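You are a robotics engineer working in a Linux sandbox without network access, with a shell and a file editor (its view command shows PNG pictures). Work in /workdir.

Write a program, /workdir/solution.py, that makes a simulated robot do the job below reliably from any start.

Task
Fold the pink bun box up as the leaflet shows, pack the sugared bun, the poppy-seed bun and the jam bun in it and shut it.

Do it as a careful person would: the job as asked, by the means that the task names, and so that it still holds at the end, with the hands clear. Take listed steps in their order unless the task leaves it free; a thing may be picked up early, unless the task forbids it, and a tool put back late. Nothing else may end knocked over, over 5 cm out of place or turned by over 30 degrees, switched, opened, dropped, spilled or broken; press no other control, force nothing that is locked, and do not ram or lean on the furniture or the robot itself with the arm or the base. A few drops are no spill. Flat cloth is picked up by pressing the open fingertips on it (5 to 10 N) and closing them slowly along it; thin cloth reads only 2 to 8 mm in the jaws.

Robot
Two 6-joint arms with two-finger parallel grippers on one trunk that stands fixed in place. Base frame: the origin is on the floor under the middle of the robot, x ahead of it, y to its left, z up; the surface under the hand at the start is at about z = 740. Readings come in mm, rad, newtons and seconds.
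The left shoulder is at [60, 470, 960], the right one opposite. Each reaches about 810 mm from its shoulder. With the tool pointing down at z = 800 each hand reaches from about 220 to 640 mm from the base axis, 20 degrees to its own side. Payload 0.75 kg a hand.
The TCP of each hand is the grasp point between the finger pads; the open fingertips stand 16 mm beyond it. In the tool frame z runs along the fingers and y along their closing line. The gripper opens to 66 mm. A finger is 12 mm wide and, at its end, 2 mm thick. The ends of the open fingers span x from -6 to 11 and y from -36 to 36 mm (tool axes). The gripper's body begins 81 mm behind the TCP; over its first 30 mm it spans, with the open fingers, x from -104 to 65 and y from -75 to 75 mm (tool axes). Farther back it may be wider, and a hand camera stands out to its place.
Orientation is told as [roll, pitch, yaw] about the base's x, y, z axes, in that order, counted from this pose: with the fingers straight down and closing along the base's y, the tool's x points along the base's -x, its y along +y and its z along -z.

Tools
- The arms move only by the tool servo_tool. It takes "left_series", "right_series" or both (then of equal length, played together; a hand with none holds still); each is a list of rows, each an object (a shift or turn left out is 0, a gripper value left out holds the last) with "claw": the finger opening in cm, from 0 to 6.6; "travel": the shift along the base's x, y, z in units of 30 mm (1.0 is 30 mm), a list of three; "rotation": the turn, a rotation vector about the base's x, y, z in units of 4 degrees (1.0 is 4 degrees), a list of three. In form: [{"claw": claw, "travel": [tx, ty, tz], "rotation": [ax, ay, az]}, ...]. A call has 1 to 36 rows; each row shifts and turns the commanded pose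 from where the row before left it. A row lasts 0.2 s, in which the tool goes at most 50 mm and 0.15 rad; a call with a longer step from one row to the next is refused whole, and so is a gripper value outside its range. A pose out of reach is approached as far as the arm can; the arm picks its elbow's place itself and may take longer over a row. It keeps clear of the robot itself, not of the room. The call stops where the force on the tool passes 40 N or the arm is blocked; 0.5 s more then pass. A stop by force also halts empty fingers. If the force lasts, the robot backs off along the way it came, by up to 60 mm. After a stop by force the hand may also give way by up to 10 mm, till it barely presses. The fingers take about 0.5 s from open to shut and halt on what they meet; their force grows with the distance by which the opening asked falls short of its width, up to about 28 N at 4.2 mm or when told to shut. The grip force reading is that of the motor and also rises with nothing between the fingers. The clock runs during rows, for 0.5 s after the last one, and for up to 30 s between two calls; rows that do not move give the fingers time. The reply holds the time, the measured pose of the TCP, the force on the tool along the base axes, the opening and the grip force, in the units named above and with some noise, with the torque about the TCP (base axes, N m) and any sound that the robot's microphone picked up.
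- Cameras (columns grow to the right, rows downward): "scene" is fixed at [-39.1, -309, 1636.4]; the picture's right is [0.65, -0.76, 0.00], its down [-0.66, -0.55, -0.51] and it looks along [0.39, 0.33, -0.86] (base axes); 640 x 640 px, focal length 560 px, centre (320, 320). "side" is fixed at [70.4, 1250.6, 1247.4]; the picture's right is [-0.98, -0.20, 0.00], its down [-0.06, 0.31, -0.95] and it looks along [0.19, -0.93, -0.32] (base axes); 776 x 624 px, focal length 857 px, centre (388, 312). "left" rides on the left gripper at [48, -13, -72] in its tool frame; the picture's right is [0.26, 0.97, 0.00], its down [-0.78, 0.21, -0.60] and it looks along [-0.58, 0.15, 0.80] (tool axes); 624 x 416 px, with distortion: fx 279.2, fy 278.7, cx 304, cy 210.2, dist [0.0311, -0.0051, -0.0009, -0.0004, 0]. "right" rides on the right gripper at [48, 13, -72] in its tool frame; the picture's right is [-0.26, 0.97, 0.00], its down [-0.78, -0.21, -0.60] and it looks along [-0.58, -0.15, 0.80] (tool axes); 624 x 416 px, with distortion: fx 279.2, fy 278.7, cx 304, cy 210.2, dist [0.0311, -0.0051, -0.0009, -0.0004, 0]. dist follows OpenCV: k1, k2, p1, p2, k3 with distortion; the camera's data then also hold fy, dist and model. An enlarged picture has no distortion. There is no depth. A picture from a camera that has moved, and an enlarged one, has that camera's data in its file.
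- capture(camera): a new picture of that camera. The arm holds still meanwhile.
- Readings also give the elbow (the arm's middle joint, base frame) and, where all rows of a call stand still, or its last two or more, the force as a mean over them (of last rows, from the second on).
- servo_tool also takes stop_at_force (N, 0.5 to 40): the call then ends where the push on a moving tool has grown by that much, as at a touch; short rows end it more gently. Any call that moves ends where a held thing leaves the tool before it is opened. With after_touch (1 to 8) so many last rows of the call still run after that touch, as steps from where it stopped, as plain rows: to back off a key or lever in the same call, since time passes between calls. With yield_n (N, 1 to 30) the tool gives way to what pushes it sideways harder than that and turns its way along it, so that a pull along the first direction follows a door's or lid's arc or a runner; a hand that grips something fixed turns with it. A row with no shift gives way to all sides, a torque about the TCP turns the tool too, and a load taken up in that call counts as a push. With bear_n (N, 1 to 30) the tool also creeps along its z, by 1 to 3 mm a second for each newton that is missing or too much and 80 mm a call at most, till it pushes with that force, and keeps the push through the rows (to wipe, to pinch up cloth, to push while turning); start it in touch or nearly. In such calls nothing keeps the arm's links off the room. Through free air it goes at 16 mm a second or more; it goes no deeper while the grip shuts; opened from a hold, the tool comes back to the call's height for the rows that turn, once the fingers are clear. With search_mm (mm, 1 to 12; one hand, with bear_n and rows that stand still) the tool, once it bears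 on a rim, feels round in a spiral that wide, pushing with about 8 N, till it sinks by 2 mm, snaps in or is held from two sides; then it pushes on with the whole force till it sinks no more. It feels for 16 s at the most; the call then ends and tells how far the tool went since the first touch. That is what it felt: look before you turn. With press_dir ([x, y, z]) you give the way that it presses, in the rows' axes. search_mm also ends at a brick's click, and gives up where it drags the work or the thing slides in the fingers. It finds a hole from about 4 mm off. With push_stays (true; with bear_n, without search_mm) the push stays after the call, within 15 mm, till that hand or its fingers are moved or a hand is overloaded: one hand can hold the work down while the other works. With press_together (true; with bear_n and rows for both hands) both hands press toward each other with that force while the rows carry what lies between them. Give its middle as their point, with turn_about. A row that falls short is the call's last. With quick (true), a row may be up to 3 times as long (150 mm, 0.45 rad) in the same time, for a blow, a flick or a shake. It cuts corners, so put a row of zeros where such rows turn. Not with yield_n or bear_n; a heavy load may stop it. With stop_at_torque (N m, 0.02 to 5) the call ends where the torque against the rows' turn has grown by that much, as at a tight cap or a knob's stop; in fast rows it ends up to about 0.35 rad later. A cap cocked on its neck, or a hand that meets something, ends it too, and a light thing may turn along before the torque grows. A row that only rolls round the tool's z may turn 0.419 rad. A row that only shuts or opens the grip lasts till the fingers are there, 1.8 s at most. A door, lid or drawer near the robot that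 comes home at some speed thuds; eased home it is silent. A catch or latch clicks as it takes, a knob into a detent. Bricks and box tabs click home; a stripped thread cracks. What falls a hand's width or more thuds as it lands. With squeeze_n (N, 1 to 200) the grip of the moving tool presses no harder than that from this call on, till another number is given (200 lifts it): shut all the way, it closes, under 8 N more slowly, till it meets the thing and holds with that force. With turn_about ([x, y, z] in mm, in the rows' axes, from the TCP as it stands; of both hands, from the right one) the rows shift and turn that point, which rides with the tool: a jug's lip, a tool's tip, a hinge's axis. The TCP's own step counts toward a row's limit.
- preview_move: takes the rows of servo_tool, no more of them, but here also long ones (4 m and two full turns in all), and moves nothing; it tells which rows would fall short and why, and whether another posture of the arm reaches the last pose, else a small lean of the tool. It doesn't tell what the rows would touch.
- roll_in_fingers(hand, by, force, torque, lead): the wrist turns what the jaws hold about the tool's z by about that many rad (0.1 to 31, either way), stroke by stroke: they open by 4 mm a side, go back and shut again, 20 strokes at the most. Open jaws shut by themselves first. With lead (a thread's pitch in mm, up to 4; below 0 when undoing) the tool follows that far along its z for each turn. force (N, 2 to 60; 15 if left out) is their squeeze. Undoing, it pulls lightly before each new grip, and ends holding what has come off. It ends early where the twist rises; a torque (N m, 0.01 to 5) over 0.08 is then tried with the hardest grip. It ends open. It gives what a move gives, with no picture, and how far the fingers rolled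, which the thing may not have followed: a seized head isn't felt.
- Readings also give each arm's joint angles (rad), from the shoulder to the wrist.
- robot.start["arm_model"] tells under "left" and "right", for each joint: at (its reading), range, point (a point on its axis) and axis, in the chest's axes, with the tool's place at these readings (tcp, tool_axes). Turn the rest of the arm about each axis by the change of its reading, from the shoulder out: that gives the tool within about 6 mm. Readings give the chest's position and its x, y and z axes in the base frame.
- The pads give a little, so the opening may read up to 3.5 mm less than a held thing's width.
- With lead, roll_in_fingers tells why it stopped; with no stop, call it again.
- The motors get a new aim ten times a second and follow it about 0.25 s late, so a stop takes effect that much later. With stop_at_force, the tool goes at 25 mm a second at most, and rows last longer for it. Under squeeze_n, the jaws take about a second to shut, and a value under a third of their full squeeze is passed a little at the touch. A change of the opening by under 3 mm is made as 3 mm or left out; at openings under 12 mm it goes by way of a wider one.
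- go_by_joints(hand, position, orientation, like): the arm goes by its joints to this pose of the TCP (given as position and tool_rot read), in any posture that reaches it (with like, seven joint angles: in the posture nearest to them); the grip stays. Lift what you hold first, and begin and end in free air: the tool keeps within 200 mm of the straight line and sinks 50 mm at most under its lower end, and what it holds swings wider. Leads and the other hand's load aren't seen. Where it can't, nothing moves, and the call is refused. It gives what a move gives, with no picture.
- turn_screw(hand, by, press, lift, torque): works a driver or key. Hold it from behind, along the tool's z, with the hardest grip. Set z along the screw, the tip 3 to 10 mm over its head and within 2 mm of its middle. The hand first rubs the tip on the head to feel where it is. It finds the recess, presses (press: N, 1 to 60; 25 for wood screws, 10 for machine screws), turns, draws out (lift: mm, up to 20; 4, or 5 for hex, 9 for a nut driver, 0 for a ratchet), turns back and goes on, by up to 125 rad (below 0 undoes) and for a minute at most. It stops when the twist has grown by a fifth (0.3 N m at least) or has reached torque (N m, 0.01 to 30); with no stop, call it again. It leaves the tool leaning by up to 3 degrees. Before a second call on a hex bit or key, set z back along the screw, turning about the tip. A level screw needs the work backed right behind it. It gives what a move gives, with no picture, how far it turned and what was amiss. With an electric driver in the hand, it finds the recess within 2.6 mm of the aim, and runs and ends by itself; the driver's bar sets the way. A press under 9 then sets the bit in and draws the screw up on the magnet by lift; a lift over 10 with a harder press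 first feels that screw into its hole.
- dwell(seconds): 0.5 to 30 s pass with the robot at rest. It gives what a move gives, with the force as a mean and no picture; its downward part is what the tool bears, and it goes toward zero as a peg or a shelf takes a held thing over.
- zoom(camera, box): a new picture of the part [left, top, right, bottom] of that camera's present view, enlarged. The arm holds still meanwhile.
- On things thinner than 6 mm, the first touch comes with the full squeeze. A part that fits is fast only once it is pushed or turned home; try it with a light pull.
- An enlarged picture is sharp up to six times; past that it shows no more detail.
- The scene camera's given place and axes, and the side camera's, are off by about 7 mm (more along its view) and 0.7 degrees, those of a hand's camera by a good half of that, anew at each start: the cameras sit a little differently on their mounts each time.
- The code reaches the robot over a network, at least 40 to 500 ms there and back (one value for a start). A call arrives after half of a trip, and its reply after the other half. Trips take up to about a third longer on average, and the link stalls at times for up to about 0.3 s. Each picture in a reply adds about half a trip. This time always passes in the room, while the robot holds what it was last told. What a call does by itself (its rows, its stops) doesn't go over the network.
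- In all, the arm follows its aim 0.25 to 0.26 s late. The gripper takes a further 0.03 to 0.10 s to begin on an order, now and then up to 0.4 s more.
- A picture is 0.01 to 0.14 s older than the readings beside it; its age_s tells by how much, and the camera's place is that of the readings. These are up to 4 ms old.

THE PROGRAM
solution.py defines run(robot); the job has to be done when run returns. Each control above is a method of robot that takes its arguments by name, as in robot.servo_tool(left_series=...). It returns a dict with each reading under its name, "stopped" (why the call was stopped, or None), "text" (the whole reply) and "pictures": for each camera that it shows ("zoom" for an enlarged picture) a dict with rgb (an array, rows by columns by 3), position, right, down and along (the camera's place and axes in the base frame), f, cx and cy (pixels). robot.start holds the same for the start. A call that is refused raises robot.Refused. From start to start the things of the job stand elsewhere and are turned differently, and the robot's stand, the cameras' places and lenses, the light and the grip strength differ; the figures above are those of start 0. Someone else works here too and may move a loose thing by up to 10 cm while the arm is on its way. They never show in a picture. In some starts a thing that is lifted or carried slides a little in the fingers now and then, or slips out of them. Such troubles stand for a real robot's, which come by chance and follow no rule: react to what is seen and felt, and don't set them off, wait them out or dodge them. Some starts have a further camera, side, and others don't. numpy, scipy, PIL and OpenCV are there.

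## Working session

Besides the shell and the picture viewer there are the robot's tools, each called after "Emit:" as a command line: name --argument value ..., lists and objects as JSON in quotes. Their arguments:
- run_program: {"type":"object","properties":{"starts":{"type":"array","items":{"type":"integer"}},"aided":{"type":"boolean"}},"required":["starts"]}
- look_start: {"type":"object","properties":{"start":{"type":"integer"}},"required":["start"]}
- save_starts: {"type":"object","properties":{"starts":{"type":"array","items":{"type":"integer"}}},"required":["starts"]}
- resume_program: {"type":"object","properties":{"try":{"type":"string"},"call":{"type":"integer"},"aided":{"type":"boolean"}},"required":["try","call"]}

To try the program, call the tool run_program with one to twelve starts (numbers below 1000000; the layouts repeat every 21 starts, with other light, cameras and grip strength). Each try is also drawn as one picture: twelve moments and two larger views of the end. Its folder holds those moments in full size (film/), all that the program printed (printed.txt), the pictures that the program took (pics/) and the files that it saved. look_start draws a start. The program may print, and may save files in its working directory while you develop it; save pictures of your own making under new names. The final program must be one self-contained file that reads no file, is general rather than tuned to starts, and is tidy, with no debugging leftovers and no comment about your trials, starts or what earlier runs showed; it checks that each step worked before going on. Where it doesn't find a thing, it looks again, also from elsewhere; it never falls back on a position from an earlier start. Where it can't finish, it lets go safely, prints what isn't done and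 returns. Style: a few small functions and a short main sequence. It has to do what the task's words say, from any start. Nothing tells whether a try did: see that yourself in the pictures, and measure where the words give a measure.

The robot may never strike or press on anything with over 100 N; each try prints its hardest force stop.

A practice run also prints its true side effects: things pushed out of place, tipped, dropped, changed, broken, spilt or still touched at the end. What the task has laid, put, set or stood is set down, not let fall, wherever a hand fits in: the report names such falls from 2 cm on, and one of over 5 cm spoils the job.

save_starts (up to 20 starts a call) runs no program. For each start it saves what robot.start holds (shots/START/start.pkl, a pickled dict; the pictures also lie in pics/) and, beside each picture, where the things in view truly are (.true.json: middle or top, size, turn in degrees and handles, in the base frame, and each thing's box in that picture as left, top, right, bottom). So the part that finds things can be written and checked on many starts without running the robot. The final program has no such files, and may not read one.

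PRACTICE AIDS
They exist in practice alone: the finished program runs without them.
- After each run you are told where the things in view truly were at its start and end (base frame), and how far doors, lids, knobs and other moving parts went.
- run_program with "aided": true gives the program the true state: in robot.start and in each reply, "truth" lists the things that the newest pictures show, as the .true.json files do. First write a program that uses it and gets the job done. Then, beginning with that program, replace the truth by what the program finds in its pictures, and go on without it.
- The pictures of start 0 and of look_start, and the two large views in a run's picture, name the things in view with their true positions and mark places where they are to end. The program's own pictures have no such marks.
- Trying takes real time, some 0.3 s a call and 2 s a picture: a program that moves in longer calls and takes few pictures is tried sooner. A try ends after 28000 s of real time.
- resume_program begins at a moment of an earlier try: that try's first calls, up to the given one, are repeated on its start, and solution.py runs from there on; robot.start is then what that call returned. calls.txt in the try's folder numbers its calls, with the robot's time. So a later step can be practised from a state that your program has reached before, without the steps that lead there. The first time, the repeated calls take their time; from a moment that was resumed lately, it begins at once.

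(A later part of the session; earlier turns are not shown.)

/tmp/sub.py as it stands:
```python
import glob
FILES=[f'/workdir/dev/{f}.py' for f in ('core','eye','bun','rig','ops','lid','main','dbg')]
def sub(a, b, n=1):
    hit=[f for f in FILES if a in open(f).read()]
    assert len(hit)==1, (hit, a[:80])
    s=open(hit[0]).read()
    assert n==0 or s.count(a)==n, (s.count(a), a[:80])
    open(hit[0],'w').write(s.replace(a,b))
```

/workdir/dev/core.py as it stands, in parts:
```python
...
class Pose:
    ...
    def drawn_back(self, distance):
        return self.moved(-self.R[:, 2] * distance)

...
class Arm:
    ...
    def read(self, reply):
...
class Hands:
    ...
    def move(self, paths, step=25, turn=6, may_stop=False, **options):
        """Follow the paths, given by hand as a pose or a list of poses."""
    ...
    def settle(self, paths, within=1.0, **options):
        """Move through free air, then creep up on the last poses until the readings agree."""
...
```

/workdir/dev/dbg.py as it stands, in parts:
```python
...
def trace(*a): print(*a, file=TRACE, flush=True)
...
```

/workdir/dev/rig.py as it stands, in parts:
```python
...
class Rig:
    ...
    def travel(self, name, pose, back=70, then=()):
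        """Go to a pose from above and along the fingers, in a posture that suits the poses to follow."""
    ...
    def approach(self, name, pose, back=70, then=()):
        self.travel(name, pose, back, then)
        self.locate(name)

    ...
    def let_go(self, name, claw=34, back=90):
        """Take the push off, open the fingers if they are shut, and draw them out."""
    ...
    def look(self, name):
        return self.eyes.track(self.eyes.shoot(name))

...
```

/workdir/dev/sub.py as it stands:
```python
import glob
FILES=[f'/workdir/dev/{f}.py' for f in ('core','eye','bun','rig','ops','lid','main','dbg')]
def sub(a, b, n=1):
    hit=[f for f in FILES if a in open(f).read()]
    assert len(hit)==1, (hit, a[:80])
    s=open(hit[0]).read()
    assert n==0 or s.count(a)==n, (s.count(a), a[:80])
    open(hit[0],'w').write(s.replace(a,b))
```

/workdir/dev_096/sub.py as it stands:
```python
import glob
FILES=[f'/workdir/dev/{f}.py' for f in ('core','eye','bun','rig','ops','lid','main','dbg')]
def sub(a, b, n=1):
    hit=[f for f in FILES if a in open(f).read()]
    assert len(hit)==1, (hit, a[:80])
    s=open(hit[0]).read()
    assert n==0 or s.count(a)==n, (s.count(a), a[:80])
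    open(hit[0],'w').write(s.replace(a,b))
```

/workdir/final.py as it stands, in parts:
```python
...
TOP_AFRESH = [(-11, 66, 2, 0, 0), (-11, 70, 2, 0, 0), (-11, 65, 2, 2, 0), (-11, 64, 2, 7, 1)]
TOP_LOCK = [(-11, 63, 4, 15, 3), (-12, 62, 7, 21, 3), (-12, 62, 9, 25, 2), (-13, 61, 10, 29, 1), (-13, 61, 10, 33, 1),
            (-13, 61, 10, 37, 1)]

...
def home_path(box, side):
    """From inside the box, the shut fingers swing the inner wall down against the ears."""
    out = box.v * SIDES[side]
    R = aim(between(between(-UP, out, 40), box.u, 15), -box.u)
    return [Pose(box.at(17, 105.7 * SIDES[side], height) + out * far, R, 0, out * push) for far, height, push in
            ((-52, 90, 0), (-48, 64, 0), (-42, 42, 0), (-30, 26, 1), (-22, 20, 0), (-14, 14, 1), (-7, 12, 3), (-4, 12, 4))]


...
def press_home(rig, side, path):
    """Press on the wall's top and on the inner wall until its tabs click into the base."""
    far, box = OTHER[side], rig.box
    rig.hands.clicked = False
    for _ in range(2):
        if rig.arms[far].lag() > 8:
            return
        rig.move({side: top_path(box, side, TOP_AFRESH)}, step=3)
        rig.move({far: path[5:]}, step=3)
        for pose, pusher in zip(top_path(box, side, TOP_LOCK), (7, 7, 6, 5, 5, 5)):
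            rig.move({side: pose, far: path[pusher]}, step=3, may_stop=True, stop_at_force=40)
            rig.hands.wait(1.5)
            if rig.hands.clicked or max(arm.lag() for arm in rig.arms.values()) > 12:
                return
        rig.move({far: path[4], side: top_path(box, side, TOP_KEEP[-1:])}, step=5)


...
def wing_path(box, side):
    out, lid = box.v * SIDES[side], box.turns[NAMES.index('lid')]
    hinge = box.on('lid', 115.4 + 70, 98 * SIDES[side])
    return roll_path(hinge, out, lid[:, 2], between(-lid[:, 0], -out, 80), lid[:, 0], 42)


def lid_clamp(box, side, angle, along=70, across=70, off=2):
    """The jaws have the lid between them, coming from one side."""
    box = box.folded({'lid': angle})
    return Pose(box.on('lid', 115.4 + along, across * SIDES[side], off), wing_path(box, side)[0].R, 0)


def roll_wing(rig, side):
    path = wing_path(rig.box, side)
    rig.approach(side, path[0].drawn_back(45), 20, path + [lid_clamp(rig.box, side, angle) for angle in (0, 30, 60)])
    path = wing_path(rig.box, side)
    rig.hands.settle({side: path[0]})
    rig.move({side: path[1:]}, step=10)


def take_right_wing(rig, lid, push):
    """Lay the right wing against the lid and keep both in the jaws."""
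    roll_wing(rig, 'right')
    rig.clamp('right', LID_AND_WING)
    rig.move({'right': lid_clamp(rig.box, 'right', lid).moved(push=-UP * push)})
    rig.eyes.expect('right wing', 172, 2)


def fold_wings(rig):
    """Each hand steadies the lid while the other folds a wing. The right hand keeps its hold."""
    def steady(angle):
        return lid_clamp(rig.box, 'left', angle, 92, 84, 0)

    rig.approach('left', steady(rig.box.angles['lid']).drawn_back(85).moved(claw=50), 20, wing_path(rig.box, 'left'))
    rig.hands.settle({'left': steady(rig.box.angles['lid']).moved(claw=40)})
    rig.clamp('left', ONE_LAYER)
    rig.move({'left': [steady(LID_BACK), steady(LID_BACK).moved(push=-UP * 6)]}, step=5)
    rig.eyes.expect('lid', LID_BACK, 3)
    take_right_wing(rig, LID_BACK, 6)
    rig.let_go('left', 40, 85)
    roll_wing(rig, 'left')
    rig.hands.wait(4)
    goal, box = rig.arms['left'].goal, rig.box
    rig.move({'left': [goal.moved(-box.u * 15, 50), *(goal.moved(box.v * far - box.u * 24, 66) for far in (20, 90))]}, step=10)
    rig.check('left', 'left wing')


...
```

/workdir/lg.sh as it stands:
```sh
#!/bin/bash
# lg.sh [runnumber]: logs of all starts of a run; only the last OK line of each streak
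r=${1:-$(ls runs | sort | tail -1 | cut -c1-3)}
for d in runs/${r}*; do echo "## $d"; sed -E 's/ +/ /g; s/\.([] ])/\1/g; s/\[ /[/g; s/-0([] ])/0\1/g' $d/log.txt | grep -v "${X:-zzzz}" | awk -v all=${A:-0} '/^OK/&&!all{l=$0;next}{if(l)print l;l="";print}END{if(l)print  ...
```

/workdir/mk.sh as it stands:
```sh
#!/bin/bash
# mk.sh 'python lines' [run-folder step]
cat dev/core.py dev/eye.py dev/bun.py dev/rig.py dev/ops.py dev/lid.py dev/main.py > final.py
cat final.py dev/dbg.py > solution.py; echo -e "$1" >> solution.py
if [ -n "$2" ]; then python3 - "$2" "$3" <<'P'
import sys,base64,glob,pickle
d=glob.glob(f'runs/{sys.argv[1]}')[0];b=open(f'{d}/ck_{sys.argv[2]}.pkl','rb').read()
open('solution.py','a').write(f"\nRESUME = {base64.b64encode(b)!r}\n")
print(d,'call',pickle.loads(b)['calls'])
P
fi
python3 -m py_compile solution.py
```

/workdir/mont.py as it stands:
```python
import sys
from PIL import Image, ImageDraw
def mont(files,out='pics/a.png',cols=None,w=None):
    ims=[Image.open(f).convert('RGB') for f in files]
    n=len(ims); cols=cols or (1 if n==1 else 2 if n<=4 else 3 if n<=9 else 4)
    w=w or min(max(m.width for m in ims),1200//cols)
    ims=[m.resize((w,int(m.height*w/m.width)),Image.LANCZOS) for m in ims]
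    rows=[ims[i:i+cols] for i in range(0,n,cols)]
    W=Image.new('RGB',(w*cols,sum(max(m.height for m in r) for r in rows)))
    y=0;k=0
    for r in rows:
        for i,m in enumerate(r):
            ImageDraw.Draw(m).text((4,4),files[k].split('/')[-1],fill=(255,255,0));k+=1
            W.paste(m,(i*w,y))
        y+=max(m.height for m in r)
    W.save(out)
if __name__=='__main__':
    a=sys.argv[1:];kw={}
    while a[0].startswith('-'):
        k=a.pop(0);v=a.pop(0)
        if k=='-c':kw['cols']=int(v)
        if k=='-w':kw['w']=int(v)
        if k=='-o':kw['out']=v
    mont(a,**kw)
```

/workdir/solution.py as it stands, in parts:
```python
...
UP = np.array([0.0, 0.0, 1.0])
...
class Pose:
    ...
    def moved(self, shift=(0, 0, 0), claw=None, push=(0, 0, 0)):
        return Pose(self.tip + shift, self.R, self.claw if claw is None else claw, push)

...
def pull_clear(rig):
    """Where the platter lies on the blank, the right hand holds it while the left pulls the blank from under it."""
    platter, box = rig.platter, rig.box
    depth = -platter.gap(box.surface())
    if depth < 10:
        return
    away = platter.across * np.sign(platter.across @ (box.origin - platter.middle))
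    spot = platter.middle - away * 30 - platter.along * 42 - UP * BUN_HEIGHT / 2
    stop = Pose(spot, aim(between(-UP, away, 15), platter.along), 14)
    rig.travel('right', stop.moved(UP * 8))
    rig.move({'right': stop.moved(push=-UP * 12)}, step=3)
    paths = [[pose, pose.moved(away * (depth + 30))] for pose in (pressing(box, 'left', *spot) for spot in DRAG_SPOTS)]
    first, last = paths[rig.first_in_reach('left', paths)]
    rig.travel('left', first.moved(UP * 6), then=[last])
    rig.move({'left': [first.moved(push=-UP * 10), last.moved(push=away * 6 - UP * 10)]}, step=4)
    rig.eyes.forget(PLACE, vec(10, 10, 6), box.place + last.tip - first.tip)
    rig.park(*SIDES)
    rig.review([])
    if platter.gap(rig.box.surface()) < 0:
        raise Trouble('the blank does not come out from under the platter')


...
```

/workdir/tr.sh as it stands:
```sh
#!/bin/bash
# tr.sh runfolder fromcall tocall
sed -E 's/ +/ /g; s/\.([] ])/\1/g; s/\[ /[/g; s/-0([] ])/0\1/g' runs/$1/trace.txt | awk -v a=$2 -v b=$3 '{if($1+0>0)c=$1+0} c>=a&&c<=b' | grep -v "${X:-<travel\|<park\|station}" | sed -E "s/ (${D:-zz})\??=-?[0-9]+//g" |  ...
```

View /workdir/pics/a.png

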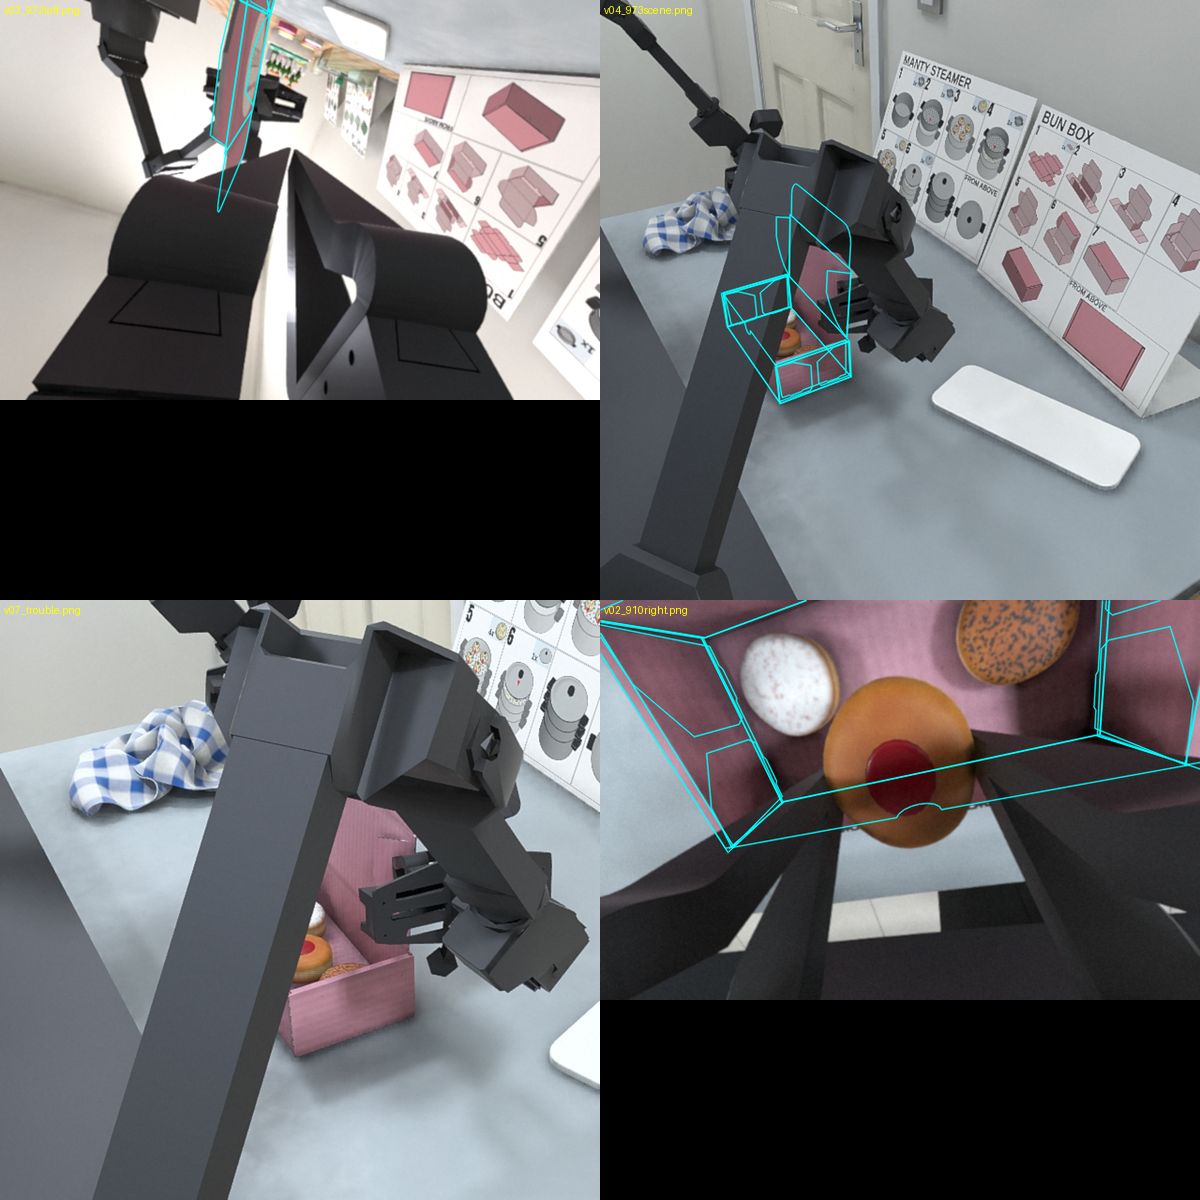

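```bash
cd /workdir; cat > /tmp/e.py <<'E'
exec(open('/workdir/dev/sub.py').read())
sub('''def roll_wing(rig, side):
    path = wing_path(rig.box, side)
    rig.approach(side, path[0].drawn_back(45), 20, path + [lid_clamp(rig.box, side, angle) for angle in (0, 30, 60)])
    path = wing_path(rig.box, side)
''','''def roll_wing(rig, side):
    rig.look(side)
    path = wing_path(rig.box, side)
''')
sub('''    roll_wing(rig, 'right')
''','''    path = wing_path(rig.box, 'right')
    rig.travel('right', path[0].drawn_back(45), 20, path + [lid_clamp(rig.box, 'right', angle) for angle in (0, 30, 60)])
    roll_wing(rig, 'right')
''')
sub('''    rig.let_go('left', 40, 85)
''','''    rig.let_go('left', 40, 85)
    rig.hands.settle({'left': wing_path(rig.box, 'left')[0].drawn_back(45)}, step=12)
''')
E
python3 /tmp/e.py; python3 dev/lockstat.py 098; D='lbe|lfe|lo|lt|li|front|lw|rw' X='<travel\|<park\|station\|settle' W=260 ./tr.sh 098_start172 585 650
```

```text
98_start171 r fr 89 bk 89 bend 73/49 65/65 entry 56/106 t3 off[-1 -0 0] afresh 53/109 slid [-5, -1, 0, 2] click 6
98_start171 l fr 91 bk 86 bend 75/100 73/86 entry 71/90 t0 off[1 -1 -1] afresh 66/96 slid [-1, 0, 0, 0] click 2
98_start172 r fr 89 bk 88 bend 76/60 54/73 entry 54/108 t5 off[2 0 -0] afresh 51/108 slid [-9, -3, 0, 3] TROUBLE 18
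98_start173 r fr 89 bk 88 bend 82/90 76/79 entry 66/95 t0 off[2 2 0] afresh 58/104 slid [-3, 0, 0, 1] click 5
98_start173 l fr 91 bk 86 bend 76/98 68/92 entry 67/93 t0 off[1 -2 -2] afresh 60/103 slid [-3, -3, 0, 0] click 3
98_start174 r fr 88 bk 90 bend 93/73 81/73 entry 77/85 t0 off[0 -0 0] afresh 65/100 slid [-3, 1, 0, 1] click 5
98_start174 l fr 91 bk 86 bend 84/58 65/63 entry 63/99 t4 off[3 -1 1] afresh 57/104 slid [-8, 3, 0, -3] click 3
98_start175 r fr 88 bk 89 bend 73/103 72/84 entry 58/102 t0 off[1 2 -1] afresh 54/108 slid [-3, 0, 0, 1] click 6
98_start175 l fr 91 bk 86 bend 75/100 73/92 entry 70/92 t0 off[3 -0 0] afresh 58/104 slid [-1, -1, 0, -1] click 3
98_start176 r fr 89 bk 89 bend 83/46 72/61 entry 67/96 t2 off[2 1 -0] afresh 60/102 slid [-5, -2, 0, 2] click 5
98_start176 l fr 91 bk 86 bend 76/97 65/92 entry 63/100 t0 off[-2 1 2] afresh 59/106 slid [-2, -2, 0, 0] click 2
98_start177 r fr 88 bk 90 bend 89/56 76/60 entry 71/91 t2 off[0 1 -1] afresh 61/101 slid [-6, -1, 0, 3] click 5
98_start177 l fr 91 bk 86 bend 76/98 68/92 entry 65/95 t0 off[1 -2 -1] afresh 59/102 slid [-2, -1, 0, 0] click 3
98_start178 r fr 87 bk 89 bend 73/103 72/92 entry 63/96 t0 off[1 3 -1] afresh 53/106 slid [-1, 0, 0, 0] click 5
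98_start178 l fr 91 bk 86 bend 81/91 68/73 entry 67/94 t1 off[1 -0 -0] afresh 63/99 slid [-7, 0, 0, -2] click 3
98_start179 r fr 90 bk 89 bend 97/68 83/66 entry 76/86 t0 off[-2 -1 -0] afresh 64/99 slid [-8, 0, 0, 3] click 5
98_start179 l fr 91 bk 86 bend 75/100 71/87 entry 68/92 t0 off[-0 -2 -2] afresh 61/101 slid [-3, -1, 0, -1] click 3
98_start181 r fr 88 bk 90 bend 75/100 74/92 entry 69/93 t0 off[-1 2 -2] afresh 56/107 slid [-2, 1, 0, 1] click 5
98_start181 l fr 91 bk 86 bend 75/100 71/92 entry 68/95 t0 off[2 -1 -1] afresh 63/101 slid [-2, -1, 0, -1] click 3
98_start182 r fr 88 bk 89 bend 75/99 74/90 entry 67/94 t0 off[1 1 0] afresh 55/107 slid [-2, 0, 0, 2] click 5
98_start182 l fr 91 bk 86 bend 75/99 71/86 entry 68/93 t0 off[0 -2 -1] afresh 59/102 slid [-3, 1, 0, -1] click 3
 589 grip<clamp<raise_back<close_side l tip[62 103 41] off[0 0 0] F[5 -2 0] w1.0 | [374 192 741] -3 t0 rbe=94 rfe?=89 ro?=40 rt?=6 ri?=92
 590 raise_back<close_side l tip[14 104 9] off[0 0 -1] F[0 0 2] w1.0 | [378 191 741] -2 t0 back=85 rbe=94 rfe=89 ro?=40 rt?=6 ri?=92
 591 grip<clamp<raise_back<close_side l tip[14 103 10] off[0 0 -1] F[1 0 2] w1.0 | [378 191 741] -2 t0 back=85 rbe=94 rfe=89 ro?=40 rt?=6 ri?=92
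 592 look<look<raise_back<close_side scene True 225 / 229 s1 err[-8 5 0] 
 593 raise_back<close_side l tip[10 103 6] off[-1 0 -1] F[0 1 3] w1.0 | [377 191 741] -1 t0 back=88 rbe=94 rfe=89 ro?=40 rt?=6 ri?=92
 594 look<look<raise_back<close_side scene True 221 / 225 s1 err[-7 5 0] 
 602 look<locate<approach<raise_wall right True 80 / 94 s1 err[-7 2 0] 
 605 raise_wall<lock_wall<close_side r tip[-7 -102 62] off[4 -1 1] F[1 -1 -1] w65.5 | [377 191 741] -2 t0 back?=88 rbe=94 rfe=90 ro=90 rt=6 ri=93
 606 raise_wall<lock_wall<close_side r tip[-6 -105 48] off[2 -2 -2] F[2 2 20] w66.0 | [376 191 741] -2 t0 back?=88 rbe=89 rfe=89 ro=87 rt=76 ri=60
 607 raise_wall<lock_wall<close_side r tip[-6 -103 50] off[1 -3 -3] F[1 0 6] w66.0 | [377 191 741] -1 t0 back?=88 rbe=89 rfe=89 ro=85 rt=54 ri=73
 608 let_go<lock_wall<close_side l tip[10 105 6] off[-1 0 -1] F[0 0 -1] w1.0 | [377 191 741] -2 t0 back?=88 rbe=89 rfe=89 ro=85 rt=54 ri=73
 609 grip<let_go<lock_wall<close_side l tip[12 104 7] off[0 -1 0] F[1 0 0] w34.0 | [376 192 742] -1 t0 back?=88 rbe=89 rfe=89 ro=84 rt=54 ri=73
 610 let_go<lock_wall<close_side l tip[-29 106 88] off[0 0 -1] F[2 0 -2] w34.0 | [376 192 742] -1 t0 back?=88 rbe=89 rfe=89 ro=84 rt=54 ri=73
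 614 lock_wall<close_side l tip[19 -84 20] off[2 0 0] F[0 2 -1] w0.0 | [375 191 750] -1 t5 back=84 rbe=89 rfe=89 ro=89 rt=54 ri=108
 615 press_home<lock_wall<close_side r tip[-6 -103 50] off[1 -2 -3] F[1 0 3] w66.0 | [368 188 741] 2 t0 back=79 rbe=89 rfe=89 ro=89 rt=51 ri=108
 616 press_home<lock_wall<close_side l tip[19 -97 11] off[2 4 -1] F[1 6 0] w0.0 | [369 186 741] 2 t0 back=80 rbe=90 rfe=90 ro=90 rt=56 ri=119
 617 press_home<lock_wall<close_side r tip[-6 -106 49] off[2 -4 -3] F[0 -4 10] w66.0 l tip[16 -102 12] off[-1 0 0] F[1 4 -1] w0.0 | [372 184 741] 0 t0 back=80 rbe=90 rfe=90 ro=90 rt=59 ri=118
 619 press_home<lock_wall<close_side r tip[-6 -107 48] off[1 -4 -3] F[0 -3 15] w66.0 l tip[14 -107 13] off[-3 -5 1] F[0 4 -1] w0.0 | [375 182 741] -1 t0 back=81 rbe=90 rfe=90 ro=90 rt=64 ri=115
 621 press_home<lock_wall<close_side r tip[-7 -109 47] off[1 -5 -4] F[0 0 19] w66.0 l tip[11 -105 13] off[-6 -7 1] F[0 1 -2] w0.0 | [376 181 742] -3 t1 back=82 rbe=90 rfe=90 ro=90 rt=71 ri=106
 623 press_home<lock_wall<close_side r tip[-7 -106 46] off[2 -3 -4] F[0 -2 24] w66.0 l tip[13 -97 16] off[-4 -5 2] F[0 0 0] w0.0 | [376 181 741] -3 t0 back=82 rbe=91 rfe=90 ro=90 rt=74 ri=103
 625 press_home<lock_wall<close_side r tip[-7 -107 45] off[1 -3 -5] F[1 1 25] w66.0 l tip[13 -94 12] off[-4 -2 -2] F[-1 2 -1] w0.0 | [376 181 741] -3 t0 back=82 rbe=90 rfe=90 ro=90 rt=75 ri=102
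 627 press_home<lock_wall<close_side r tip[-7 -107 45] off[1 -4 -5] F[5 6 27] w66.0 l tip[16 -95 14] off[-1 -3 0] F[1 -1 -1] w0.0 | [376 181 741] -3 t0 back=82 rbe=90 rfe=90 ro=90 rt=75 ri=101
 629 press_home<lock_wall<close_side l tip[15 -86 20] off[-2 -2 0] F[1 0 -2] w0.0 r tip[-8 -105 47] off[-1 -4 -6] F[3 3 4] w66.0 | [363 187 745] 4 t2 back=81 rbe=89 rfe=89 ro=89 rt=69 ri=92
 630 press_home<lock_wall<close_side r tip[-9 -103 48] off[-1 -2 -5] F[1 1 2] w66.0 | [359 185 741] 6 t0 back=80 rbe=92 rfe=90 ro=90 rt=55 ri=106
 631 press_home<lock_wall<close_side l tip[15 -100 12] off[-2 1 0] F[0 5 -1] w0.0 | [360 185 741] 6 t0 back=80 rbe=90 rfe=90 ro=90 rt=60 ri=118
 632 press_home<lock_wall<close_side r tip[-7 -105 48] off[0 -3 -4] F[0 -4 9] w66.0 l tip[12 -104 13] off[-5 -2 1] F[0 3 0] w0.0 | [364 183 741] 4 t0 back=81 rbe=90 rfe=90 ro=90 rt=62 ri=117
 634 press_home<lock_wall<close_side r tip[-7 -107 47] off[0 -5 -4] F[0 -5 18] w66.0 l tip[12 -107 14] off[-5 -5 2] F[-1 4 0] w0.0 | [366 182 741] 3 t0 back=82 rbe=90 rfe=90 ro=90 rt=67 ri=112
 636 press_home<lock_wall<close_side r tip[-7 -109 45] off[1 -5 -5] F[-1 -2 19] w66.0 l tip[8 -105 12] off[-9 -7 0] F[-2 1 -2] w0.0 | [366 181 743] 2 t1 back=82 rbe=90 rfe=90 ro=90 rt=74 ri=105
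 638 press_home<lock_wall<close_side r tip[-7 -106 45] off[1 -3 -5] F[2 -1 23] w66.0 l tip[15 -95 15] off[-2 -4 1] F[2 -1 -2] w0.0 | [367 182 741] 2 t0 back=82 rbe=91 rfe=91 ro=90 rt=73 ri=105
 640 press_home<lock_wall<close_side r tip[-7 -107 45] off[1 -3 -5] F[0 -2 25] w66.0 l tip[14 -95 15] off[-3 -3 1] F[1 -2 -2] w0.0 | [367 182 741] 2 t0 back=82 rbe=90 rfe=90 ro=90 rt=74 ri=104
 642 press_home<lock_wall<close_side r tip[-8 -107 44] off[0 -3 -6] F[1 0 31] w66.0 l tip[15 -95 15] off[-2 -3 1] F[1 -1 -2] w0.0 | [367 182 741] 2 t0 back=82 rbe=91 rfe=90 ro=90 rt=74 ri=104
 644 press_home<lock_wall<close_side l tip[14 -86 20] off[-3 -2 0] F[-2 0 0] w0.0 r tip[-9 -103 46] off[-2 -2 -7] F[0 1 5] w66.0 | [357 185 742] 7 t1 back=81 rbe=89 rfe=89 ro=89 rt=69 ri=92
 645 lock_wall<close_side l tip[-10 -1 99] off[-2 -2 -1] F[-1 -1 -2] w34.0 | [357 185 741] 8 t0 back=80 lid=-2 rbe=89 rfe=89 ro=89 rt=65 ri=86
 646 lock_wall<close_side r tip[-12 -155 95] off[-2 -1 2] F[-1 0 0] w65.5 | [355 189 741] 8 t0 back=59 rbe=87 rfe=89 ro=86 rt=35 ri=82
 TROUBLE 646 lock_wall<close_side the right wall does not click home | [355 189 741] 8 t0 back=59 rbe=87 rfe=89 ro=86 rt=35 ri=82
```

```bash
cd /workdir; for s in 171 175 176 179 181; do echo $s; grep "press_home" runs/098_start$s/trace.txt | sed -E 's/ +/ /g; s/\.([] ])/\1/g; s/\[ /[/g; s/-0([] ])/0\1/g; s/press_home<lock_wall<close_side//; s/ (lbe|lfe|front|lw|rw|rbe|rfe)\??=-?[0-9]+//g; s/w(66|0).0//g; s/ l[oti]\?=[0-9]+//g' | cut -c1-200; done
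```

```text
171
 536  r tip[-10 -100 50] off[-3 0 -3] F[2 4 4] w66.1 | [374 213 741] 4 t0 back=80 ro=89 rt=53 ri=109
 537  l tip[18 -98 12] off[1 3 0] F[-1 8 2]  | [375 211 741] 4 t0 back=80 ro=90 rt=58 ri=119
 538  r tip[-10 -104 49] off[-2 -2 -3] F[-1 -5 12] w66.1 l tip[16 -102 12] off[-1 0 0] F[-1 4 -2]  | [377 208 741] 2 t0 back=81 ro=90 rt=60 ri=118
 540  r tip[-9 -105 48] off[-1 -2 -3] F[-1 -6 17] w66.1 l tip[14 -105 12] off[-3 -3 0] F[-1 3 1]  | [378 207 741] 2 t0 back=81 ro=90 rt=66 ri=114
 542  r tip[-9 -105 47] off[-1 -2 -4] F[0 -2 20] w66.1 l tip[11 -104 12] off[-6 -5 0] F[-2 1 -2]  | [379 207 741] 1 t0 back=82 ro=90 rt=75 ri=105
 544  r tip[-9 -105 46] off[-1 -1 -4] F[0 -4 24] w66.1 l tip[14 -95 15] off[-3 -4 1] F[-2 1 0]  | [379 207 741] 1 t0 back=83 ro=90 rt=87 ri=92
 793  l tip[-8 102 51] off[-1 1 -2] F[0 2 5] w66.1 | [339 63 741] 0 t0 back=86 lo=89 lt=66 li=96 ro?=90 rt?=89 ri=91
 794  r tip[18 100 11] off[1 -1 -1] F[0 -3 -1]  | [339 65 741] -1 t0 back=86 lo=90 lt=72 li=108 ro?=90 rt?=89 ri=91
 795  l tip[-7 104 49] off[0 2 -3] F[2 4 12] w66.1 r tip[17 102 11] off[0 0 -1] F[1 -2 0]  | [342 67 741] 1 t0 back=88 lo=90 lt=88 li=93 ro?=90 rt?=89 ri=91
175
 715  r tip[-8 -100 51] off[-1 1 -2] F[1 -1 4] w65.9 | [370 194 741] 2 t0 back=80 ro=90 rt=54 ri=108
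 716  l tip[20 -97 11] off[3 5 -1] F[0 7 1]  | [372 193 741] 2 t0 back=80 ro=90 rt=58 ri=119
 717  r tip[-8 -103 50] off[-1 -1 -2] F[-2 -7 13] w65.9 l tip[19 -101 11] off[2 1 -1] F[3 5 0]  | [375 190 741] 0 t0 back=81 ro=90 rt=60 ri=118
 719  r tip[-8 -104 50] off[0 -2 -1] F[-4 -9 20] w65.9 l tip[16 -103 12] off[-1 -2 0] F[0 3 0]  | [378 189 741] -2 t0 back=81 ro=90 rt=65 ri=115
 721  r tip[-8 -105 49] off[1 -2 -2] F[-1 -3 22] w65.9 l tip[14 -103 13] off[-3 -4 1] F[1 1 -2]  | [378 189 741] -2 t0 back=82 ro=90 rt=74 ri=106
 723  r tip[-8 -105 48] off[1 -1 -2] F[-1 -2 24] w65.9 l tip[14 -96 15] off[-3 -4 1] F[-1 0 0]  | [378 190 741] -2 t0 back=83 ro=90 rt=87 ri=92
 946  l tip[-6 101 52] off[1 0 -1] F[1 1 4] w65.9 | [343 63 741] -1 t0 back=86 lo=90 lt=58 li=104 ro?=90 rt?=90 ri=90
 947  r tip[19 100 13] off[2 -1 1] F[0 -6 0]  | [345 66 741] -1 t0 back=86 lo=90 lt=64 li=116 ro?=90 rt?=90 ri=90
 948  l tip[-4 104 50] off[3 2 -2] F[2 4 11] w65.9 r tip[19 101 13] off[2 0 1] F[-1 -4 -1]  | [347 67 741] 1 t0 back=86 lo=90 lt=80 li=100 ro?=90 rt?=90 ri=90
 950  l tip[-5 105 49] off[3 2 -2] F[2 4 21] w65.9 r tip[17 103 13] off[0 1 1] F[2 1 0]  | [350 69 741] 2 t0 back=87 lo=90 lt=88 li=92 ro?=90 rt?=90 ri=90
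176
 642  r tip[-6 -100 51] off[1 0 -2] F[3 2 3] w65.9 | [358 200 741] 3 t0 back=80 ro=90 rt=60 ri=102
 643  l tip[18 -99 11] off[1 3 -1] F[0 5 -1]  | [359 199 741] 3 t0 back=81 ro=90 rt=63 ri=116
 644  r tip[-6 -104 50] off[2 -2 -1] F[-3 -8 15] w65.9 l tip[17 -103 12] off[0 -2 0] F[3 3 -2]  | [362 196 741] 1 t0 back=81 ro=90 rt=64 ri=116
 646  r tip[-5 -105 49] off[3 -2 -1] F[0 -5 19] w65.9 l tip[15 -103 12] off[-2 -2 0] F[0 3 -1]  | [362 196 741] 1 t0 back=82 ro=90 rt=72 ri=108
 648  r tip[-6 -106 48] off[2 -3 -3] F[3 1 19] w65.9 l tip[15 -104 14] off[-2 -6 2] F[2 -1 -2]  | [364 195 741] 0 t0 back=83 ro=90 rt=82 ri=98
 650  r tip[-6 -106 47] off[3 -3 -2] F[1 1 24] w65.9 l tip[14 -94 14] off[-3 -2 0] F[-1 2 -1]  | [364 195 741] 0 t0 back=84 ro=90 rt=90 ri=90
 895  l tip[-10 100 51] off[-3 -1 -2] F[-1 1 4] w65.9 | [333 66 741] -1 t0 back=86 lo=90 lt=59 li=106 ro?=90 rt?=94 ri=86
 896  r tip[19 101 13] off[2 0 1] F[0 -7 2]  | [336 70 741] -1 t0 back=86 lo=90 lt=73 li=108 ro?=90 rt?=94 ri=86
 897  l tip[-8 104 49] off[0 2 -3] F[-1 4 12] w65.9 r tip[17 102 12] off[0 0 0] F[-1 -5 0]  | [339 71 742] 1 t1 back=88 lo=90 lt=88 li=93 ro?=90 rt?=94 ri=86
179
 586  r tip[-8 -100 50] off[-1 1 -3] F[2 1 3] w66.1 | [356 214 741] 5 t0 back=81 ro=89 rt=64 ri=99
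 587  l tip[17 -100 11] off[0 2 -1] F[0 6 -1]  | [357 212 741] 5 t0 back=81 ro=90 rt=66 ri=114
 588  r tip[-8 -104 49] off[0 -2 -3] F[-2 -7 13] w66.1 l tip[17 -104 13] off[0 -2 1] F[2 3 0]  | [361 210 741] 3 t0 back=82 ro=90 rt=67 ri=113
 590  r tip[-8 -105 48] off[0 -2 -3] F[-2 -6 17] w66.1 l tip[15 -105 13] off[-2 -3 1] F[1 3 0]  | [363 209 741] 1 t0 back=82 ro=90 rt=76 ri=104
 592  r tip[-8 -107 47] off[0 -3 -4] F[-2 -3 19] w66.1 l tip[16 -106 15] off[-1 -7 3] F[2 -1 0]  | [365 208 741] 0 t0 back=83 ro=90 rt=86 ri=94
 821  l tip[-10 101 51] off[-3 0 -1] F[0 1 4] w66.1 | [336 69 741] -2 t0 back=86 lo=89 lt=61 li=101 ro?=90 rt?=90 ri=90
 822  r tip[15 101 13] off[-2 -1 1] F[-1 -7 1]  | [337 72 741] -2 t0 back=86 lo=90 lt=67 li=113 ro?=90 rt?=90 ri=90
 823  l tip[-8 103 50] off[-1 1 -2] F[1 3 10] w66.1 r tip[15 101 12] off[-2 0 0] F[-2 -6 1]  | [339 73 741] -1 t0 back=86 lo=90 lt=85 li=95 ro?=90 rt?=90 ri=90
 825  l tip[-8 105 49] off[0 2 -2] F[1 5 19] w66.1 r tip[15 102 12] off[-2 1 0] F[1 -1 -1]  | [341 73 741] 0 t0 back=87 lo=90 lt=89 li=92 ro?=90 rt?=90 ri=90
181
 522  r tip[-8 -100 51] off[-1 1 -2] F[0 -1 4] w65.9 | [368 195 741] 2 t0 back=80 ro=90 rt=56 ri=107
 523  l tip[18 -97 10] off[1 5 -2] F[0 8 0]  | [368 194 741] 2 t0 back=81 ro=90 rt=61 ri=118
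 524  r tip[-8 -103 51] off[-1 -1 -1] F[0 -5 13] w65.9 l tip[18 -101 11] off[1 1 -1] F[3 3 -1]  | [372 191 741] 0 t0 back=81 ro=90 rt=62 ri=117
 526  r tip[-8 -105 50] off[0 -2 -1] F[-2 -9 20] w65.9 l tip[16 -104 12] off[-1 -2 0] F[3 2 -2]  | [376 189 741] -3 t0 back=82 ro=90 rt=70 ri=110
 528  r tip[-8 -106 49] off[0 -2 -2] F[1 -2 20] w65.9 l tip[12 -103 13] off[-5 -4 1] F[-1 2 -1]  | [376 189 741] -3 t0 back=83 ro=90 rt=81 ri=99
 530  r tip[-8 -104 48] off[1 -1 -2] F[-3 -6 28] w65.9 l tip[14 -95 15] off[-3 -4 1] F[1 0 -2]  | [377 189 741] -3 t0 back=84 ro=91 rt=90 ri=90
 757  l tip[-9 101 51] off[-1 0 -2] F[0 1 3] w65.9 | [346 44 741] -2 t0 back=86 lo=89 lt=63 li=101 ro?=90 rt?=93 ri=87
 758  r tip[17 101 11] off[0 -1 -1] F[-2 -9 0]  | [348 47 741] -2 t0 back=86 lo=90 lt=68 li=112 ro?=90 rt?=93 ri=87
 759  l tip[-7 104 49] off[1 2 -3] F[0 5 13] w65.9 r tip[17 103 13] off[0 1 1] F[0 -3 -1]  | [351 49 741] 0 t0 back=86 lo=90 lt=82 li=98 ro?=90 rt?=93 ri=87
 761  l tip[-7 106 48] off[1 3 -2] F[0 8 22] w65.9 r tip[17 103 13] off[0 2 1] F[3 1 -2]  | [352 49 741] 1 t0 back=87 lo=90 lt=88 li=93 ro?=90 rt?=93 ri=87
```

```bash
cd /workdir; cat > /tmp/e.py <<'E'
exec(open('/workdir/dev/sub.py').read())
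sub("""(-13, 61, 10, 29, 1), (-13, 61, 10, 33, 1),
            (-13, 61, 10, 37, 1)]""", """(-13, 61, 10, 29, 1), (-13, 61, 10, 29, 3),
            (-13, 61, 10, 31, 4), (-13, 61, 10, 33, 2), (-13, 61, 10, 36, 1)]""")
sub("(7, 7, 6, 5, 5, 5)", "(7, 7, 6, 5, 7, 8, 6, 5)")
sub("(-7, 12, 3), (-4, 12, 4))]", "(-7, 12, 3), (-4, 12, 4),\n             (-3, 12, 8))]")
sub("rig.move({far: path[5:]}, step=3)", "rig.move({far: path[5:8]}, step=3)")
E
python3 /tmp/e.py; X='<park\|station' W=200 ./tr.sh 098_start175 55 100; grep -l "pull_clear" runs/09[368]*/trace.txt; ./mk.sh 'MAX_TROUBLES = 5\nUNTIL = 7' 098_start172 6
```

```text
 62 settle<travel<pull_clear r tip[189 -204 17] off[0 -2 -1] F[-1 -2 0] w14.4 | [310 30 741] -17 t0 
 63 settle<travel<pull_clear r tip[191 -203 18] off[2 -1 0] F[0 0 0] w14.4 | [310 30 741] -17 t0 
 64 settle<travel<pull_clear r tip[190 -201 18] off[0 1 0] F[1 1 0] w14.4 | [310 30 741] -17 t0 
 65 pull_clear<lift_edges r tip[189 -203 12] off[-1 -1 2] F[-3 -7 15] w14.2 | [310 30 741] -17 t0 
 68 settle<travel<pull_clear l tip[27 84 9] off[-3 0 -1] F[-2 1 -1] w14.1 | [310 30 741] -17 t0 
 69 settle<travel<pull_clear l tip[30 83 10] off[0 -1 0] F[2 -1 -1] w14.1 | [310 30 741] -17 t0 
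 70 settle<travel<pull_clear l tip[29 83 10] off[-1 -1 0] F[0 0 -2] w14.1 | [310 30 741] -17 t0 
 71 settle<travel<pull_clear l tip[29 83 10] off[-1 -1 0] F[-1 1 -1] w14.1 | [310 30 741] -17 t0 
 72 settle<travel<pull_clear l tip[31 84 10] off[1 0 0] F[0 -1 0] w14.1 | [310 30 741] -17 t0 
 73 pull_clear<lift_edges l tip[31 149 5] off[2 4 0] F[-3 -5 9] w14.1 | [316 43 741] -20 t0 
 search<find_afresh<afresh<review [311 38 -20] err[-6 -5 -1] 
 search<find_afresh<afresh<review [311 38 -20] err[-6 -5 -1] 
 100 look<find_afresh<afresh<review left True 133 / 133 s1 err[-5 -1 -1] 
 100 look<find_afresh<afresh<review right True 224 / 247 s4 err[-5 -1 -1] 
 100 look<find_afresh<afresh<review scene True 380 / 399 s5 err[-5 -1 -1] 
 REVIEW True err[-5 -1 -1] 
 TROUBLE 100 pull_clear<lift_edges the blank does not come out from under the platter | [317 43 741] -19 t0 
runs/096_start154/trace.txt
runs/098_start175/trace.txt
runs/098_start172 call 562
```

```bash
cd /workdir; X='<park\|station\|settle' W=200 ./tr.sh 098_start175 101 150;  X='<park\|station\|settle' W=200 ./tr.sh 096_start154 55 105; ls runs/098_start175/*.png; python3 mont.py -c 2 runs/098_start175/v01*.png runs/098_start175/pics/000_scene.png
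```

```text
 search<find_afresh<afresh<review [312 42 -20] err[-5 -1 -1] 
 search<find_afresh<afresh<review [312 42 -20] err[-5 -1 -1] 
 117 look<find_afresh<afresh<review left True 182 / 203 s5 err[-5 -1 -1] 
 117 look<find_afresh<afresh<review right True 175 / 198 s4 err[-5 -2 -1] 
 117 look<find_afresh<afresh<review scene True 379 / 398 s4 err[-5 -2 -1] 
 REVIEW True err[-5 -2 -1] 
 125 pull_clear<lift_edges r tip[194 -211 12] off[-1 -2 2] F[-2 -3 16] w13.4 | [317 43 741] -19 t0 
 133 pull_clear<lift_edges l tip[31 149 3] off[3 12 -2] F[-1 -2 7] w14.1 | [337 92 741] -20 t0 
 MOVED 140 sugared bun [403 -177 762] [406 -175 762]
 MOVED 140 poppy-seed bun [484 -202 762] [487 -200 762]
 MOVED 140 bun platter [484 -201 745] [487 -200 745]
 55 pull_clear<lift_edges l tip[32 154 3] off[3 9 -2] F[1 -2 8] w13.9 | [331 83 741] -19 t0 
 71 look<review<pull_clear<lift_edges left True 175 / 176 s7 err[-3 -1 -1] 
 71 look<review<pull_clear<lift_edges scene True 413 / 413 s7 err[-3 -1 -1] 
 72 look<locate<review<pull_clear left True 175 / 176 s8 err[-4 0 -1] 
 80 look<locate<approach<drag left True 140 / 148 s4 err[-3 0 -1] 
 87 look<locate<approach<drag right True 118 / 128 s7 err[-3 0 -1] 
 93 drag<arrange<lift_edges l tip[30 85 5] off[0 1 0] F[-3 -1 6] w13.9 r tip[29 -84 4] off[-1 0 -1] F[1 2 2] w14.2 | [328 77 741] -17 t0 
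 94 drag<arrange<lift_edges l tip[2 196 5] off[2 5 0] F[2 -3 6] w13.9 r tip[53 31 4] off[2 -1 -1] F[-1 0 4] w14.2 | [360 165 741] -7 t0 
 95 drag<arrange<lift_edges l tip[30 86 13] off[0 2 0] F[0 0 0] w13.9 r tip[30 -82 14] off[0 2 1] F[4 6 0] w14.2 | [360 165 741] -7 t0 
 96 drag<arrange<lift_edges l tip[30 133 88] off[0 0 0] F[1 -1 -1] w13.9 r tip[29 -134 86] off[-1 -1 -2] F[-4 -3 -2] w14.2 | [360 165 741] -7 t0 
 97 look<locate<drag<arrange left True 185 / 204 s4 err[-4 2 0] 
 98 look<locate<drag<arrange right True 120 / 120 s4 err[-4 2 0] 
runs/098_start175/film.png
runs/098_start175/v01_trouble.png
runs/098_start175/v02_760left.png
runs/098_start175/v03_1154left.png
```

View /workdir/pics/a.png

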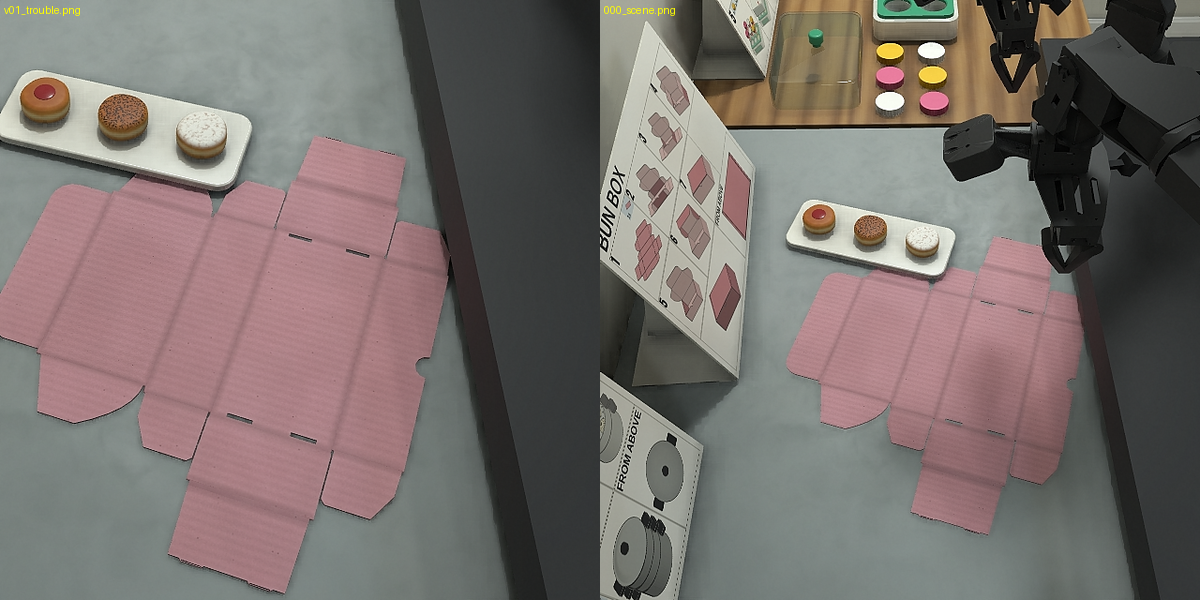

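Emit:
resume_program --try "098_start172" --call 562 --aided true

```text
start 172: the program ran to its end; ended at 1099 s after 64 calls; force stops 0; side effects: none; picture: runs/099_start172/film.png
truly, at the start (base frame, mm): pink bun box middle [337.0, 69.0, 741.0], turned -129.0 degrees; sugared bun middle [573.0, -305.0, 762.0], turned -120.0 degrees; pink bun box inside top [340.0, 67.0, 742.0], turned -129.0 degrees; poppy-seed bun middle [499.0, -263.0, 762.0], turned -50.0 degrees; jam bun middle [426.0, -220.0, 762.0], turned 20.0 degrees; bun platter middle [499.0, -263.0, 745.0], turned 60.0 degrees; pink bun box front wall middle [271.0, 122.0, 741.0], turned to -0.0 degrees (shut 90.0, open 0.0); pink bun box right front ear middle [193.0, 22.0, 741.0], turned to -0.0 degrees (shut 90.0, open 0.0); pink bun box right outer wall middle [251.0, -38.0, 741.0], turned to -0.0 degrees (shut 90.0, open 0.0); pink bun box back wall middle [403.0, 17.0, 741.0], turned to -0.0 degrees (shut 90.0, open 0.0); pink bun box right lid wing middle [393.0, -130.0, 741.0], turned to -0.0 degrees (shut 90.0, open 0.0); pink bun box right wall top middle [230.0, -64.0, 741.0], turned to 0.0 degrees (shut 90.0, open 0.0); pink bun box right back ear middle [322.0, -81.0, 741.0], turned to -0.0 degrees (shut 90.0, open 0.0); pink bun box right inner wall middle [210.0, -89.0, 741.0], turned to 0.0 degrees (shut 90.0, open 0.0); pink bun box left front ear middle [351.0, 220.0, 741.0], turned to -0.0 degrees (shut 90.0, open 0.0); bun box leaflet middle [746.0, -202.0, 883.0], turned -92.0 degrees
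truly, at the end (base frame, mm): pink bun box middle [375.0, 187.0, 741.0], turned -93.0 degrees; sugared bun middle [573.0, -305.0, 762.0], turned -120.0 degrees; pink bun box inside top [379.0, 186.0, 742.0], turned -93.0 degrees; poppy-seed bun middle [499.0, -263.0, 762.0], turned -50.0 degrees; jam bun middle [426.0, -220.0, 762.0], turned 20.0 degrees; checked towel middle [319.0, 522.0, 760.0], its own corners [[289.0, 591.0, 741.0], [413.0, 541.0, 741.0], [437.0, 448.0, 741.0], [216.0, 502.0, 742.0]], 23% lying open
truly, parts that move: pink bun box front wall turns from 90 (shut) to 0 (open) degrees: -0 at the start, -0 to 149.7 on the way, 88.5 at the end; pink bun box right front ear turns from 90 (shut) to 0 (open) degrees: -0 at the start, -27.7 to 169.8 on the way, 89.5 at the end; pink bun box right outer wall turns from 90 (shut) to 0 (open) degrees: -0 at the start, -0.2 to 90 on the way, 89.6 at the end; pink bun box back wall turns from 90 (shut) to 0 (open) degrees: -0 at the start, -0.2 to 89.1 on the way, 85.4 at the end; pink bun box right lid wing turns from 90 (shut) to 0 (open) degrees: -0 at the start, -0 to 0.3 on the way, 0.2 at the end; pink bun box right wall top turns from 90 (shut) to 0 (open) degrees: 0 at the start, -0.6 to 94.8 on the way, 90.2 at the end; pink bun box right back ear turns from 90 (shut) to 0 (open) degrees: -0 at the start, -0 to 170.8 on the way, 89.4 at the end; pink bun box right inner wall turns from 90 (shut) to 0 (open) degrees: 0 at the start, -0.6 to 155.8 on the way, 89.6 at the end
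```

```bash
cd /workdir; cat > ph.sh <<'E'
#!/bin/bash
grep "press_home\|TROUBLE\|click" runs/$1/trace.txt | sed -E 's/ +/ /g; s/\.([] ])/\1/g; s/\[ /[/g; s/-0([] ])/0\1/g; s/press_home<lock_wall<close_side//; s/ (lbe|lfe|front|lw|rw|rbe|rfe)\??=-?[0-9]+//g; s/w(66|0).0//g; s/ l[oti]\?=[0-9]+//g' | cut -c1-200
E
chmod +x ph.sh; ./ph.sh 099_start172; ./lg.sh 099
```

```text
 603  r tip[-6 -101 50] off[1 0 -3] F[1 0 4]  | [371 191 741] 0 t0 back=80 ro=89 rt=63 ri=98
 604  l tip[19 -99 12] off[2 3 0] F[0 6 0]  | [371 189 741] 0 t0 back=81 ro=90 rt=64 ri=115
 605  r tip[-6 -104 49] off[2 -2 -3] F[0 -4 12]  l tip[18 -103 13] off[1 -1 1] F[2 3 -2]  | [374 186 741] -2 t0 back=81 ro=90 rt=65 ri=115
 607  r tip[-6 -104 48] off[2 -1 -3] F[0 -3 17]  l tip[16 -104 13] off[-1 -2 1] F[3 2 0]  | [376 185 741] -3 t0 back=82 ro=90 rt=69 ri=111
 609  r tip[-6 -106 47] off[2 -3 -4] F[0 -1 20]  l tip[13 -105 13] off[-4 -6 1] F[1 1 -1]  | [377 184 743] -4 t1 back=82 ro=90 rt=78 ri=102
 611  r tip[-7 -107 46] off[2 -4 -4] F[1 0 23]  l tip[14 -94 15] off[-3 -3 1] F[-1 1 -1]  | [377 183 743] -4 t1 back=83 ro=90 rt=87 ri=92
 TEXT 1068.2 heard: click, click
## runs/099_start172
 TEXT 1068.2 heard: click, click
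OK 7 c=626 t=1099 [375 187 741] -3 t0 front?=88 back?=85 lbe?=89 lfe?=-12 rbe?=89 rfe?=90 ro?=90 rt?=90 ri?=90 | err[-7 2 0] 
```

```bash
cd /workdir; cat > /tmp/e.py <<'E'
exec(open('/workdir/dev/sub.py').read())
sub("[first.moved(push=-UP * 10), last.moved(push=away * 6 - UP * 10)]", "[first.moved(push=-UP * 15), last.moved(push=away * 8 - UP * 15)]")
sub("stop.moved(push=-UP * 12)", "stop.moved(push=-UP * 10)")
E
python3 /tmp/e.py; ./mk.sh 'MAX_TROUBLES = 5\nUNTIL = 7' 098_start172 6; sed -i 's/(7, 7, 6, 5, 7, 8, 6, 5)/(6, 5, 5, 5, 7, 8, 6, 5)/' solution.py; grep -c "(6, 5, 5, 5, 7" solution.py
```

```text
runs/098_start172 call 562
1
```

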